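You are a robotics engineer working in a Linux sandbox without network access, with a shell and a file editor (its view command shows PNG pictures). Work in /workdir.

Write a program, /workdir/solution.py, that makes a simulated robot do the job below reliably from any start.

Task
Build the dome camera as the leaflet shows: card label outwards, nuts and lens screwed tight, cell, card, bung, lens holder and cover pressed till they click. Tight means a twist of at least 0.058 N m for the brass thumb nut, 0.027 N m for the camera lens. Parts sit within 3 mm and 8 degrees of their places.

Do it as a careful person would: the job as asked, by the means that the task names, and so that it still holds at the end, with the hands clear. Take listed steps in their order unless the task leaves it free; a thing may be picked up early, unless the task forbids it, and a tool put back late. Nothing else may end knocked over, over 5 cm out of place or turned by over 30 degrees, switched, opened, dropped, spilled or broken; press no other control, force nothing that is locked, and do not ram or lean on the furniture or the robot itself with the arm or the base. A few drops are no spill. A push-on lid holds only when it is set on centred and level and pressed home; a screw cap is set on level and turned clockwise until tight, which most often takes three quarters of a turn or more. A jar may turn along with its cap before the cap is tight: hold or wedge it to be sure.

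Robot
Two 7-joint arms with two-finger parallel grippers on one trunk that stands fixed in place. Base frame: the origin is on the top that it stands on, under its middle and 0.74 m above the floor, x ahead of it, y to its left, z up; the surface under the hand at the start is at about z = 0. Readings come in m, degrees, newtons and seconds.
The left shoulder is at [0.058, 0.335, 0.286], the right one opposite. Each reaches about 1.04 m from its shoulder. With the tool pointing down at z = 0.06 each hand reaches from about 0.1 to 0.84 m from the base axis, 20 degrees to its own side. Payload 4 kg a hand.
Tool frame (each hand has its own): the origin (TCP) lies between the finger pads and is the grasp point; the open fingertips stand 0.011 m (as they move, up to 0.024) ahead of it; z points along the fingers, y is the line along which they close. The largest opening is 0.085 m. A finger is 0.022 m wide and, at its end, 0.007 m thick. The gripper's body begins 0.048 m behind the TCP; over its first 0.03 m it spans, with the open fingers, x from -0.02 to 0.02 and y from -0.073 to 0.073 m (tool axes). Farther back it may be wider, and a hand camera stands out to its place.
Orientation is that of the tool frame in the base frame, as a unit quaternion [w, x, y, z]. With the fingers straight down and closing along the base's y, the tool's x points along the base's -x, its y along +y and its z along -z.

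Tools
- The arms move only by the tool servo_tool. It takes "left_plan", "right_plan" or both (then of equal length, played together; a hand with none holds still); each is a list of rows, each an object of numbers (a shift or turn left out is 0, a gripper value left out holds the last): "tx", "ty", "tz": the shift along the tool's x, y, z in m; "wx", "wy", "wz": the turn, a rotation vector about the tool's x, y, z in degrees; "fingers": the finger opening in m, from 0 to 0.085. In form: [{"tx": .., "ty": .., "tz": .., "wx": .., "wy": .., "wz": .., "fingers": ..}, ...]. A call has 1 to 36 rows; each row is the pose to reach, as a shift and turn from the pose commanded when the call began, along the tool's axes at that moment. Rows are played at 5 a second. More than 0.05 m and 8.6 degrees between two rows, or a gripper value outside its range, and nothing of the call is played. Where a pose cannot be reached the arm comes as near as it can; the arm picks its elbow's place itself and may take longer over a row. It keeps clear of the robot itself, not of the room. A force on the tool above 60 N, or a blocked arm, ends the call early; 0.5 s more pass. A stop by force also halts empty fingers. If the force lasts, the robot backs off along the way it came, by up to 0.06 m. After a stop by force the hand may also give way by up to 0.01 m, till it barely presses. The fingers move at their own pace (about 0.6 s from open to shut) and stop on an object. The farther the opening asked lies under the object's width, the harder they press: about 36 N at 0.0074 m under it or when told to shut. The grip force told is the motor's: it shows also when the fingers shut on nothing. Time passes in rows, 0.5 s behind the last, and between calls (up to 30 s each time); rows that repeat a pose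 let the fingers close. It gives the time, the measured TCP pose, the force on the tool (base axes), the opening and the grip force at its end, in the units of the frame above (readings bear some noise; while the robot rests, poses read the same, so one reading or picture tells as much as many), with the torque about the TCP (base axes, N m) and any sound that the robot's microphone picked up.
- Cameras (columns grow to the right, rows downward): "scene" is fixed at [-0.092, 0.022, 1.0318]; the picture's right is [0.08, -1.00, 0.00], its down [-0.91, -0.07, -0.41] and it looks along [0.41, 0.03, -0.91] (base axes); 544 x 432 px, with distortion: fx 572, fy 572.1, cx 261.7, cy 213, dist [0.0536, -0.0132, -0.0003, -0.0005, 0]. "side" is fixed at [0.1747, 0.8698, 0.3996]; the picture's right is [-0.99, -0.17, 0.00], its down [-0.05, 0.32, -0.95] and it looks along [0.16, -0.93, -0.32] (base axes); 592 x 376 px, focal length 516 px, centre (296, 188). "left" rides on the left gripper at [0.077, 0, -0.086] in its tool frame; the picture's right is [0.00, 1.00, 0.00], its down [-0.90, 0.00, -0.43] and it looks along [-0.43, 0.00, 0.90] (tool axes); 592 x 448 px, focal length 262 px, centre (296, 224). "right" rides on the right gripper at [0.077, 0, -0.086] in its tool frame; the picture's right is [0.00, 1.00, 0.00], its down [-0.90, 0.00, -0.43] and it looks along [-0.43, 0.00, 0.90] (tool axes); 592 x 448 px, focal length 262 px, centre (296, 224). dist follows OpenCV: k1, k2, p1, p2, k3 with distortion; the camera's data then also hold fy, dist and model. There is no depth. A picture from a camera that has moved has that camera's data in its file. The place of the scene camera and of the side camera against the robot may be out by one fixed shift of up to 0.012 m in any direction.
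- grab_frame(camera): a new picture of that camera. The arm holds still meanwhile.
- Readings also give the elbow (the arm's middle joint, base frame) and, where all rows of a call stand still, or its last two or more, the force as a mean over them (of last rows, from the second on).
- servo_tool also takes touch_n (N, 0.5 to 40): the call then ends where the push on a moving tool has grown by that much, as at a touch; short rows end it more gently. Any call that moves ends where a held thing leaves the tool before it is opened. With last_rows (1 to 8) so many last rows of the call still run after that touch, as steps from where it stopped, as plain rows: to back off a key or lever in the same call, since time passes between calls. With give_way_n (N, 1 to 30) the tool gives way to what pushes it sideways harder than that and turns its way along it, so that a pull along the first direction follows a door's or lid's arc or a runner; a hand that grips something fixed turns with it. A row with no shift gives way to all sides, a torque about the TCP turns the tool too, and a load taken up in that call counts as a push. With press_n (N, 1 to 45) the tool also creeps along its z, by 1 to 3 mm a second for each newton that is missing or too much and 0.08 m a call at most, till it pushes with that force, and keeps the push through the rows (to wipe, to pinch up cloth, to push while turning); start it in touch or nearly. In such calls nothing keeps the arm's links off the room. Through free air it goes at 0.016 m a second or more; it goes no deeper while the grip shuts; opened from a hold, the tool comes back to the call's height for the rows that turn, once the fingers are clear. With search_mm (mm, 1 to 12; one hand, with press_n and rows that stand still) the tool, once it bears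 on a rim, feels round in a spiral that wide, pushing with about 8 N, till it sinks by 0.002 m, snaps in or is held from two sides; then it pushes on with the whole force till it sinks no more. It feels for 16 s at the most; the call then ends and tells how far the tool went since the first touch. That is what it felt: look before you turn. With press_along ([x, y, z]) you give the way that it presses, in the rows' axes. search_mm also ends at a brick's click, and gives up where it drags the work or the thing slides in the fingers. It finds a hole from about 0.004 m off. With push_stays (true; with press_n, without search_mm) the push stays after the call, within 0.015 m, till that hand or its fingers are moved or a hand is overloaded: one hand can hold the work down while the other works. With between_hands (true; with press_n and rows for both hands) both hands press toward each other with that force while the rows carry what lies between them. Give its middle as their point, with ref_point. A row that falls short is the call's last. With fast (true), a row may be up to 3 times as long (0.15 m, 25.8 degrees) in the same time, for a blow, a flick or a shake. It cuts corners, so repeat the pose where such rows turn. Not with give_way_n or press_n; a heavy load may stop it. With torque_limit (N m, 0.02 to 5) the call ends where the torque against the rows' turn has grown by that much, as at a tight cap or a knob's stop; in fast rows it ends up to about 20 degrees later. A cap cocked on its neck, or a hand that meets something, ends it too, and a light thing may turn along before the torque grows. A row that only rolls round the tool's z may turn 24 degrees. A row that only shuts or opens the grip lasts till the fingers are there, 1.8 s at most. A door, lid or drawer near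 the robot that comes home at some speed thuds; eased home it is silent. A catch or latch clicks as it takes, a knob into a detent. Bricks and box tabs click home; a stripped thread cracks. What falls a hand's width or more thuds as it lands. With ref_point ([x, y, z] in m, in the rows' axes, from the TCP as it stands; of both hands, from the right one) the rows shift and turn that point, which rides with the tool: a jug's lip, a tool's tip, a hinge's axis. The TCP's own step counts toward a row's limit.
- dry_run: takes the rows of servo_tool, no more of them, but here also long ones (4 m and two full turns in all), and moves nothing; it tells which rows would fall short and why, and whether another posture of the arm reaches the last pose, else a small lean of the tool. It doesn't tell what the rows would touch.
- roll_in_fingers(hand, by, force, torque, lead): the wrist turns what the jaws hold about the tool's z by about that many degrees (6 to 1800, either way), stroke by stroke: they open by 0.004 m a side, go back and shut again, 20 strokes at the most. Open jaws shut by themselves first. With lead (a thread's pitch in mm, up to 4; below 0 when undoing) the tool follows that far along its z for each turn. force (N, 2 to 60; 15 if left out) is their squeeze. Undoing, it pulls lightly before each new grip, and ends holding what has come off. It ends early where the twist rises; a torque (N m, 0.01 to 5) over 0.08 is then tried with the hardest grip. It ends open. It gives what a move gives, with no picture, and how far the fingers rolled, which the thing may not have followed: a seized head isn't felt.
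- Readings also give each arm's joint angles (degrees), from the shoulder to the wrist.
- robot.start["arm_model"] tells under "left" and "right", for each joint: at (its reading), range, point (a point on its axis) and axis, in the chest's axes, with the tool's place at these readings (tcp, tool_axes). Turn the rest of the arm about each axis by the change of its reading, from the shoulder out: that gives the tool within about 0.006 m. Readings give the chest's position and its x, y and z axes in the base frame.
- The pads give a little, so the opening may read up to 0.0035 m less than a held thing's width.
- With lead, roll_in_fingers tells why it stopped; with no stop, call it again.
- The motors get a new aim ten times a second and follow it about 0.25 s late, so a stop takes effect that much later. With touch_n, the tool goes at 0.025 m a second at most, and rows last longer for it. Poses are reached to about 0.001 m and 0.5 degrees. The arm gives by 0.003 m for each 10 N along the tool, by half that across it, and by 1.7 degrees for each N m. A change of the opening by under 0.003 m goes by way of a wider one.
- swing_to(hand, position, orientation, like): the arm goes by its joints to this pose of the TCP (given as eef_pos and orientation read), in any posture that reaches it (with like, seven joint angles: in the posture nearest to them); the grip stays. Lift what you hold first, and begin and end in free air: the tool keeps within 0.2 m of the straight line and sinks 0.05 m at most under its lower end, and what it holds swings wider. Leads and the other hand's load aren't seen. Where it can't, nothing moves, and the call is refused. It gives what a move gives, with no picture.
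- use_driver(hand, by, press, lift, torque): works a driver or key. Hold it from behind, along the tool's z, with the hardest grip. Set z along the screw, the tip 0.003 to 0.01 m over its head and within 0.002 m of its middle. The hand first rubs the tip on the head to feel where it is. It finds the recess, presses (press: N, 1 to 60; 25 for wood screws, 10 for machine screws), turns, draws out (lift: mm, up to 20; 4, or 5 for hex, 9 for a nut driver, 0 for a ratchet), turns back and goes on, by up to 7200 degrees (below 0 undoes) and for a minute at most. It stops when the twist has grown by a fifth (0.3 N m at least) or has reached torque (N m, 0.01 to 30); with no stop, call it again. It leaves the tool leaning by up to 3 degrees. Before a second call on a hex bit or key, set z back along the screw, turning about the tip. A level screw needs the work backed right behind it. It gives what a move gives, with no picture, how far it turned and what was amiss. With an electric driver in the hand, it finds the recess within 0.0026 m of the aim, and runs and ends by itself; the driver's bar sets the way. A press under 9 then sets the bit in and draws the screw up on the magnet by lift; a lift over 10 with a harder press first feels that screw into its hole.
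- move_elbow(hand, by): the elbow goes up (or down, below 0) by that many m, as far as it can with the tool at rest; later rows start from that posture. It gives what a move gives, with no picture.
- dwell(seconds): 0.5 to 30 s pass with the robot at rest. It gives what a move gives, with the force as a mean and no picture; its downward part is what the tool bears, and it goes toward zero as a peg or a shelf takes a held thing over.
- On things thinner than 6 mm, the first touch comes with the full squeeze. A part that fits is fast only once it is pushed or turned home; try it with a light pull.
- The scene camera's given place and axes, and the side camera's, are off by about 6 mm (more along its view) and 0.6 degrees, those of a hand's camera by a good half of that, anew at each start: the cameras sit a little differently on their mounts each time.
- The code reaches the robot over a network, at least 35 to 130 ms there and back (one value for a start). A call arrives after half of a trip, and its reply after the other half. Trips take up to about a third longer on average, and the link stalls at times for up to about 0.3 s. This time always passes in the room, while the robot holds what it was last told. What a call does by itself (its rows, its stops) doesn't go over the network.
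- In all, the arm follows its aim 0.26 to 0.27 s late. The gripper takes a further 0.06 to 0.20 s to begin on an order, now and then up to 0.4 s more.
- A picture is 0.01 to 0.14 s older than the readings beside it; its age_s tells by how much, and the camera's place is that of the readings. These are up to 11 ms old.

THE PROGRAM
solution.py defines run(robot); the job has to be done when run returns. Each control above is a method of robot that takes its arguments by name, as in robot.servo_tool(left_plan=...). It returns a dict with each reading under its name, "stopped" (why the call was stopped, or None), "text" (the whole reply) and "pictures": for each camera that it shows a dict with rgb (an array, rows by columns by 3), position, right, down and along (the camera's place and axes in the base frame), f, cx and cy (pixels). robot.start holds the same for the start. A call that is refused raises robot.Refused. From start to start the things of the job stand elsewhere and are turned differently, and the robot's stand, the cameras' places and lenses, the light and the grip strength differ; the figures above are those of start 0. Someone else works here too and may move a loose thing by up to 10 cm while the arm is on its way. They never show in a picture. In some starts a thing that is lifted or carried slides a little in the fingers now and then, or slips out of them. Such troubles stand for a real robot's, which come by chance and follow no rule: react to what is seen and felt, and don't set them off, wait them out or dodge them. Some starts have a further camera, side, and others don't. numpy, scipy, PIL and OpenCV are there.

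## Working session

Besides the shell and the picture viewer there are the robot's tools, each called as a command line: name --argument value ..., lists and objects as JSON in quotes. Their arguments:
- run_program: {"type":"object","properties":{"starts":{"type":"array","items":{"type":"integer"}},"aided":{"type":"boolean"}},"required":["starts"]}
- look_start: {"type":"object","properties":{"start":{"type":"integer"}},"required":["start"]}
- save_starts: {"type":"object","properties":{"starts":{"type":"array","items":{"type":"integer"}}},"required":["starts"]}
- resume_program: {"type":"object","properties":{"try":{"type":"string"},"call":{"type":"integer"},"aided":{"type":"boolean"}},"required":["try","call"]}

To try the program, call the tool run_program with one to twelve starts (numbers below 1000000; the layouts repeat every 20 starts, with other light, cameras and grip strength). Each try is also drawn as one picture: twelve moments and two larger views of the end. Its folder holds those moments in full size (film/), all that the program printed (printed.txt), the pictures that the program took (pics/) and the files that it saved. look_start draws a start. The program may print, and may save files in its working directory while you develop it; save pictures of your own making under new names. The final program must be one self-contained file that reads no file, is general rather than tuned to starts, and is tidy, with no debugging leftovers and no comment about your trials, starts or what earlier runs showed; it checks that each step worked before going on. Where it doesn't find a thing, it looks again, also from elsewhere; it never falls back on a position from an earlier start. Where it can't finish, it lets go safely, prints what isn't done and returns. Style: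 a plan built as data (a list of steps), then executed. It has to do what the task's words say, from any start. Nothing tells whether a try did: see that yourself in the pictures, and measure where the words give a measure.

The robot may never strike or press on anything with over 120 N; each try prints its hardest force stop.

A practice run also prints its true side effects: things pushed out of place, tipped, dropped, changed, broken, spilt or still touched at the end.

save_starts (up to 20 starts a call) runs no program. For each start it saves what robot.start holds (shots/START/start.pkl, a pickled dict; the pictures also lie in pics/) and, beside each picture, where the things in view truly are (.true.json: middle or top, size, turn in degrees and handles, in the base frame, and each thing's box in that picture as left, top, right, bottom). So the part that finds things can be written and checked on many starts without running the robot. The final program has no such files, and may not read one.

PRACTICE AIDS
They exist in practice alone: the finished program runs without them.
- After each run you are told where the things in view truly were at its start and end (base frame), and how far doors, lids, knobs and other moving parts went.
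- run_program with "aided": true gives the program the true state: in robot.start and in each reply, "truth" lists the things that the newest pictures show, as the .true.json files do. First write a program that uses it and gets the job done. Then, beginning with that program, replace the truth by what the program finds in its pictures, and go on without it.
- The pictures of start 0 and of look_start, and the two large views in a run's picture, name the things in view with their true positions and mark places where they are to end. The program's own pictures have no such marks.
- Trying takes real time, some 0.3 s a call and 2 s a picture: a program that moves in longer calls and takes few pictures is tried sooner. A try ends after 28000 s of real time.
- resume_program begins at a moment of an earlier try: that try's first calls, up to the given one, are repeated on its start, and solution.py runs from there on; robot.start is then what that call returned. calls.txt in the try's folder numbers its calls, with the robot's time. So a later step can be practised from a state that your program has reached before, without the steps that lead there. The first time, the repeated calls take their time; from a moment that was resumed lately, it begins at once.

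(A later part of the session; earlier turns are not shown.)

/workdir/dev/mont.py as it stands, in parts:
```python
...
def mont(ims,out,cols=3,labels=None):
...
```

View /workdir/runs/006_start16/film.png

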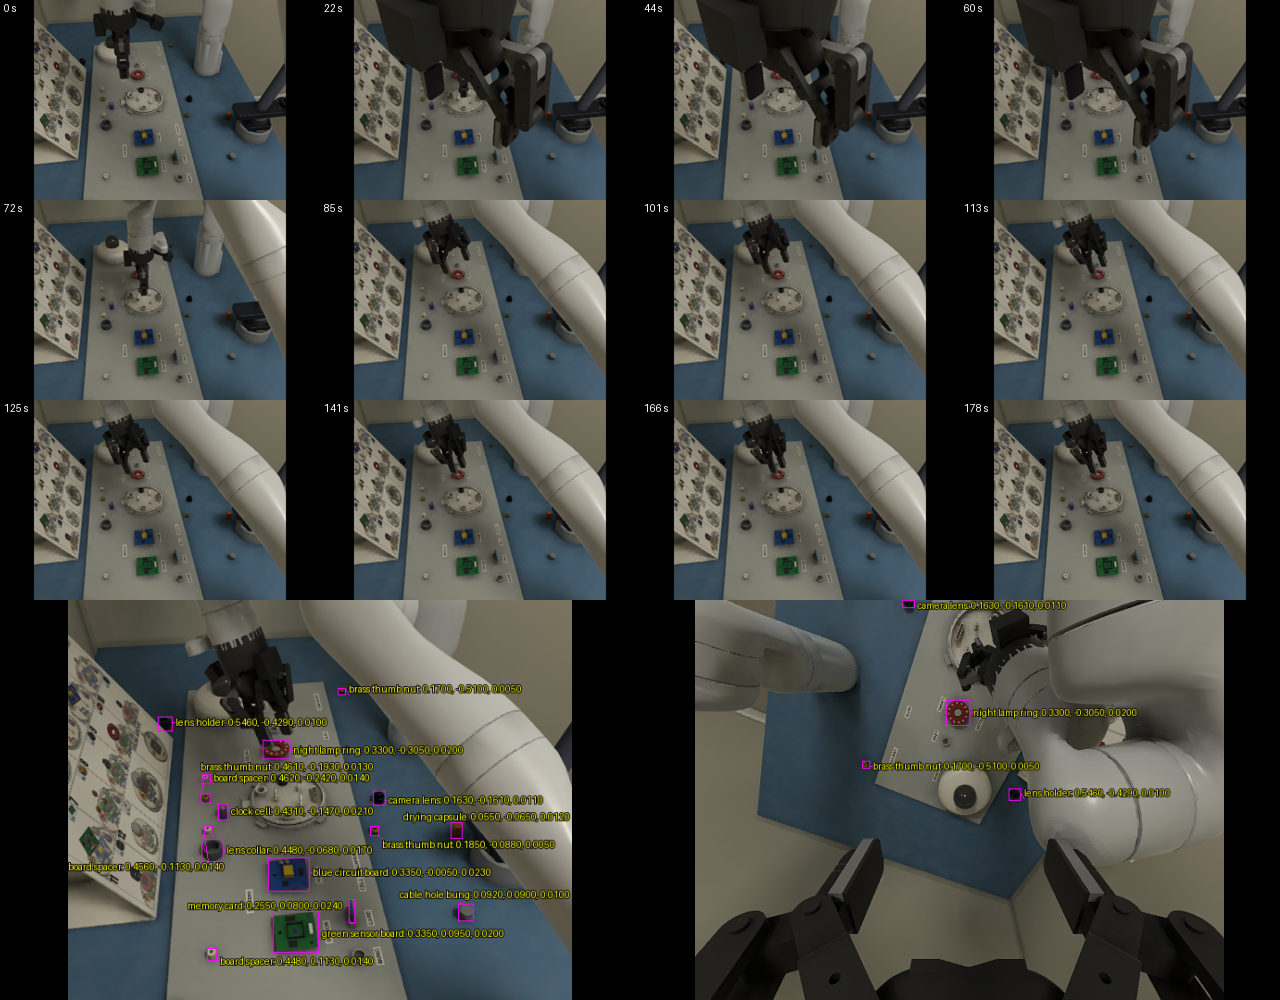

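```bash
cd /workdir && cat > dev/ds.py <<'E'
import sys,glob,pickle,cv2,numpy as np,os
sys.path.insert(0,'/workdir/dev'); from mont import mont
np.set_printoptions(precision=4,suppress=True,linewidth=170)
SHORT={'clock cell':'cell','drying capsule':'capsule','cable hole bung':'bung','memory card':'card','blue circuit board':'blue board','board spacer':'spacer','green sensor board':'green board','brass thumb nut':'nut','lens holder':'holder','night lamp ring':'ring','camera lens':'lens','lens collar':'collar','dome cover':'cover'}
def load(run):
    f=open(run+'/meta.pkl','rb');start=pickle.load(f);ms=[]
    while True:
        try: ms.append(pickle.load(f))
        except Exception: break
    fs=[p for p in sorted(glob.glob(run+'/pics/*.png'),key=lambda p:int(os.path.basename(p).split('_')[0])) if not os.path.basename(p).startswith('000_')]
    fs=fs[len(fs)-len(ms):] if len(fs)>len(ms) else fs
    for m,p in zip(ms,fs): m['file']=p
    return start,ms[:len(fs)]
def rgb(m): return cv2.imread(m['file'])[...,::-1]
def pj(m,X):
    q=(np.array(X)-m['position'])@np.array([m['right'],m['down'],m['along']]).T
    return q[...,:2]/q[...,2:]*m['f']+[m['cx'],m['cy']],q[...,2]
def crop(m,X,half_m,size,gain=1.3):
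    u,d=pj(m,X);h=half_m/d*m['f'];s=size/(2*h)
    M=np.array([[s,0,size/2-s*u[0]],[0,s,size/2-s*u[1]]])
    return np.clip(cv2.warpAffine(cv2.imread(m['file']),M,(size,size),flags=cv2.INTER_CUBIC)*gain,0,255).astype(np.uint8)
RUNS=sorted(glob.glob('/workdir/runs/00[56]_*'))
E
cat > dev/g1.py <<'E'
from ds import *
out={}
for r in RUNS:
    s,ms=load(r)
    for m in ms:
        if not m['tag'].startswith('close'): continue
        ts=[t for t in m['truth'] if t['name']==m['tag'][6:]]
        if not ts: continue
        t=min(ts,key=lambda t:np.linalg.norm(pj(m,t['centre'])[0]-[296,215]))
        out.setdefault(SHORT[t['name']],[]).append((t['tilt'],crop(m,t['centre'],0.02 if t['size'][0]<.025 else .028,170,1.5),r.split('start')[1]))
ims=[];lab=[]
for k in ('cell','capsule','bung','spacer','nut','holder','lens','collar'):
    L=sorted(out[k],key=lambda x:-x[0]);L=L[:4]+L[4::max(1,(len(L)-4)//6)][:6]
    L+=[L[-1]]*(10-len(L))
    ims+=[l[1] for l in L];lab+=['%s t%d'%(l[2],l[0]) for l in L]
mont(ims,'/workdir/v/a.png',10,lab)
E
cd dev && python g1.py
```

```text
Traceback (most recent call last):
  File "/workdir/dev/g1.py", line 10, in <module>
    out.setdefault(SHORT[t['name']],[]).append((t['tilt'],crop(m,t['centre'],0.02 if t['size'][0]<.025 else .028,170,1.5),r.split('start')[1]))
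                   ~~~~~^^^^^^^^^^^
KeyError: 'dome camera base'
```

View /workdir/v/a.png

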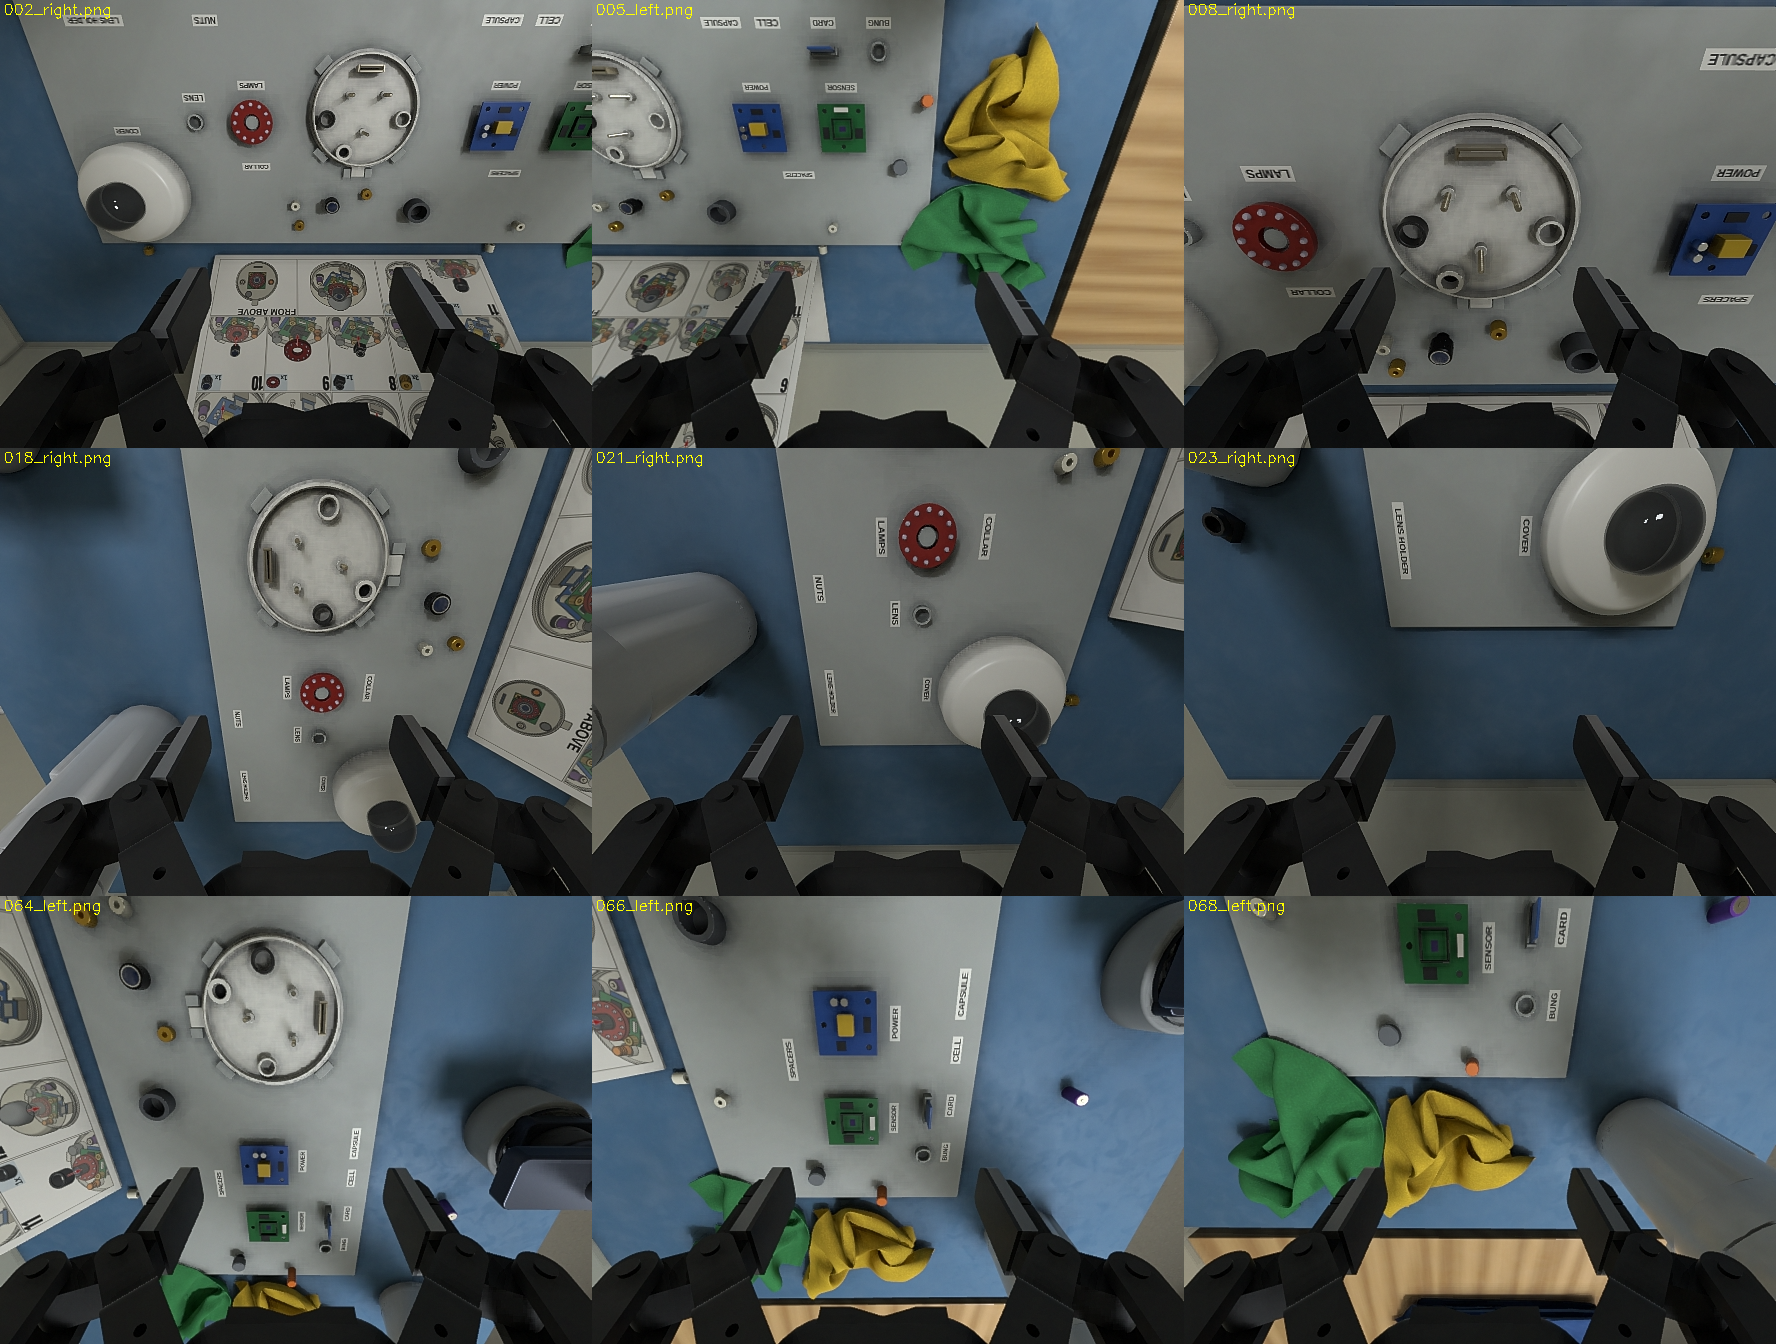

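```bash
cd /workdir/dev && sed -i "s/'dome cover':'cover'}/'dome cover':'cover','dome camera base':'base','dome camera leaflet':'leaflet'}/" ds.py && python g1.py && python - <<'E'
from ds import *
seen={}
for r in RUNS:
    s,ms=load(r)
    for m in ms:
        for t in m['truth']:
            if SHORT.get(t['name']) in('base','cover','leaflet',None): seen[r[-7:],t['name']]={k:v for k,v in t.items() if k not in('box','name')}
for k,v in seen.items(): print(k,v)
E
```

```text
('start17', 'dome cover') {'centre': [0.37, -0.315, 0.053], 'size': [0.132, 0.132, 0.09], 'yaw': -90.0, 'tilt': 0, 'foot_top_z': [0.008, 0.098]}
('start17', 'dome camera leaflet') {'centre': [0.58, -0.024, 0.133], 'size': [0.42, 0.193, 0.265], 'yaw': -89.0, 'tilt': 0, 'foot_top_z': [0.0, 0.265]}
('start17', 'dome camera base') {'centre': [0.277, -0.02, 0.026], 'size': [0.132, 0.145, 0.035], 'yaw': -90.0, 'tilt': 0, 'foot_top_z': [0.008, 0.043]}
('start17', 'dome camera kit board') {'centre': [0.305, -0.02, 0.011], 'size': [0.76, 0.3, 0.021], 'yaw': -90.0, 'tilt': 0, 'foot_top_z': [0.0, 0.022]}
('_start3', 'dome cover') {'centre': [0.445, -0.432, 0.053], 'size': [0.132, 0.132, 0.09], 'yaw': 170.0, 'tilt': 0, 'foot_top_z': [0.008, 0.098]}
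```

View /workdir/v/a.png

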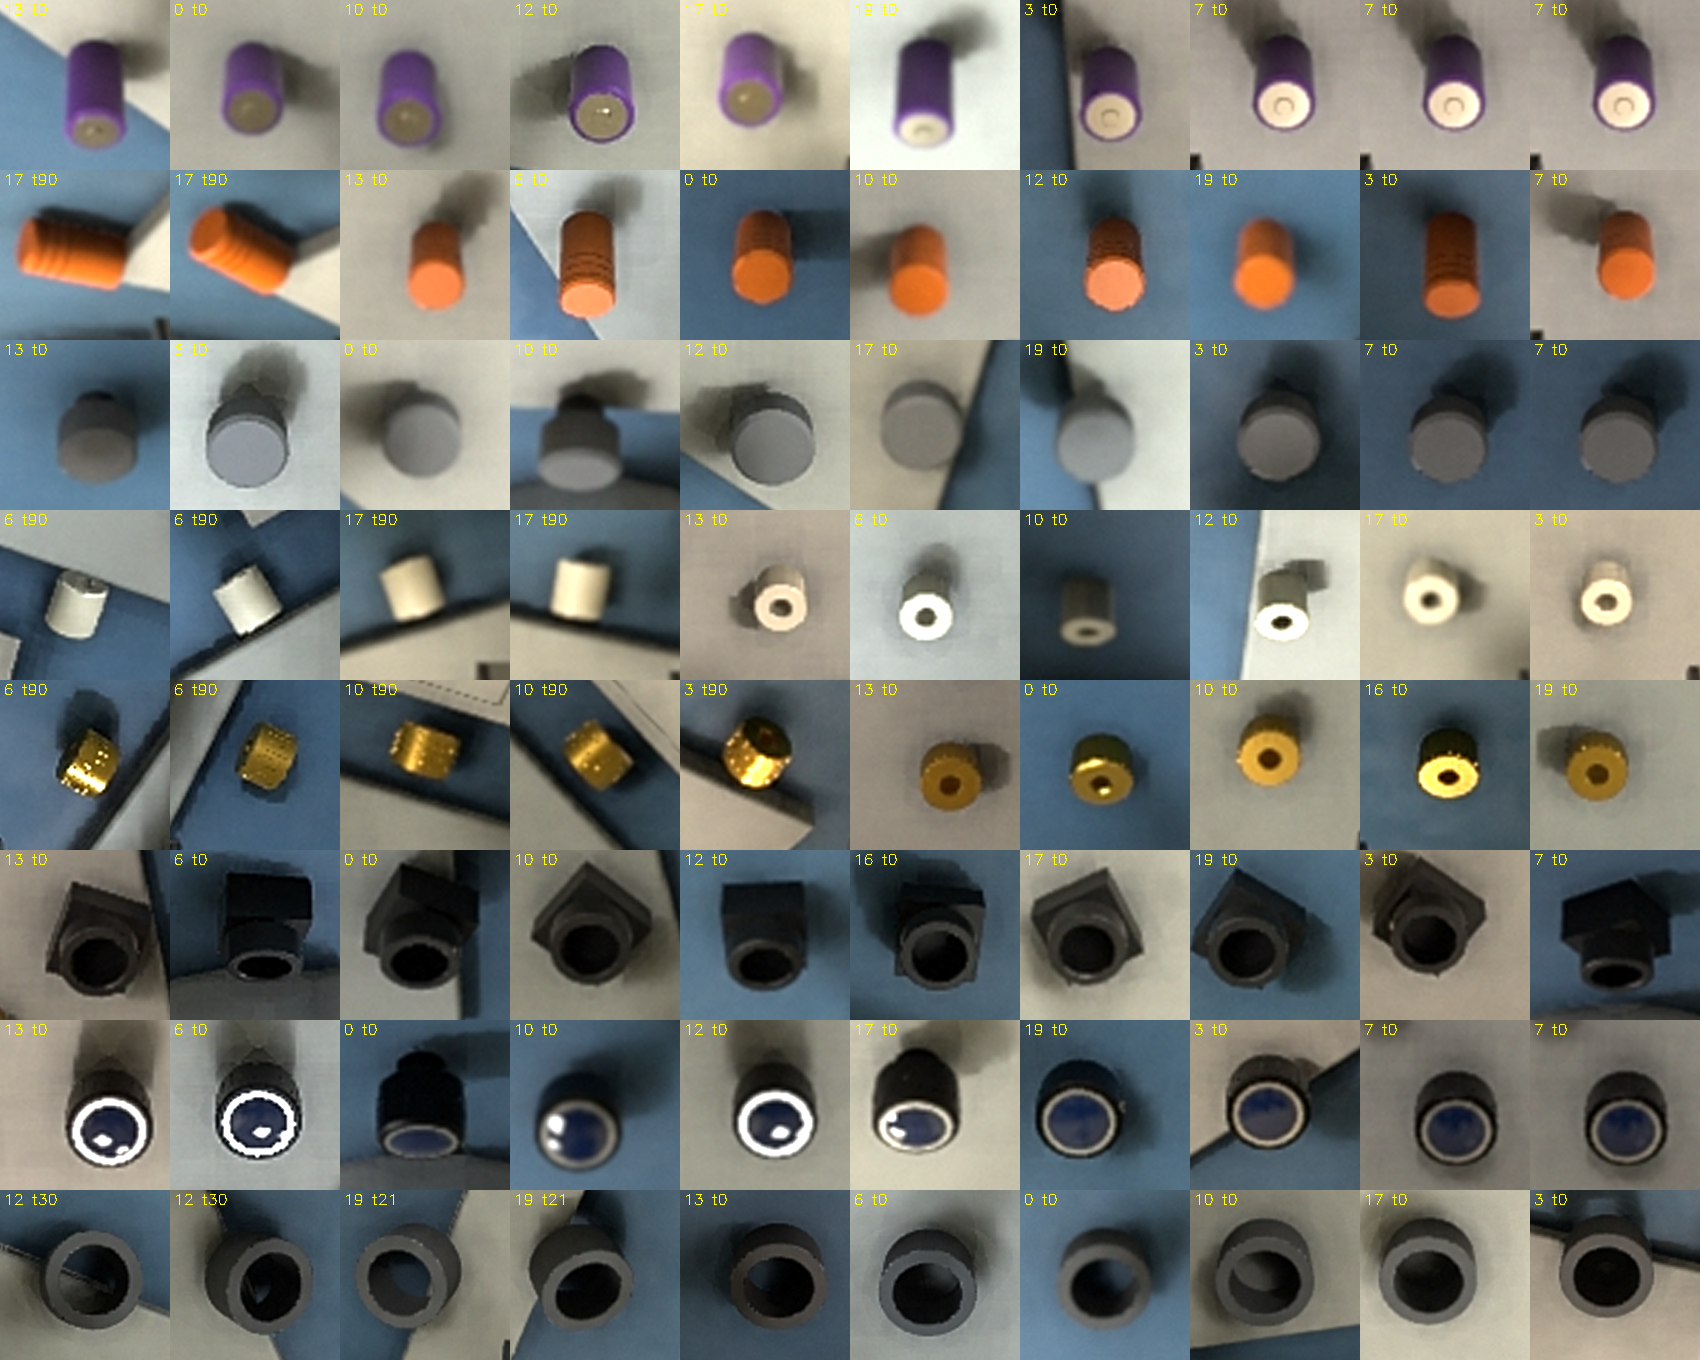

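```bash
cd /workdir && cat > dev/g2.py <<'E'
from ds import *
ims=[];lab=[]
for name,h in (('blue circuit board',.045),('green sensor board',.045),('night lamp ring',.04),('memory card',.03)):
  L=[]
  for r in RUNS:
    s,ms=load(r)
    for m in ms:
        if m['tag']!='close '+name: continue
        t=[t for t in m['truth'] if t['name']==name][0]
        L.append(crop(m,t['centre'],h,330,1.5))
  ims+=L[:5]
mont(ims,'/workdir/v/a.png',5)
E
cd dev && python g2.py
```

```text
(no output)
```

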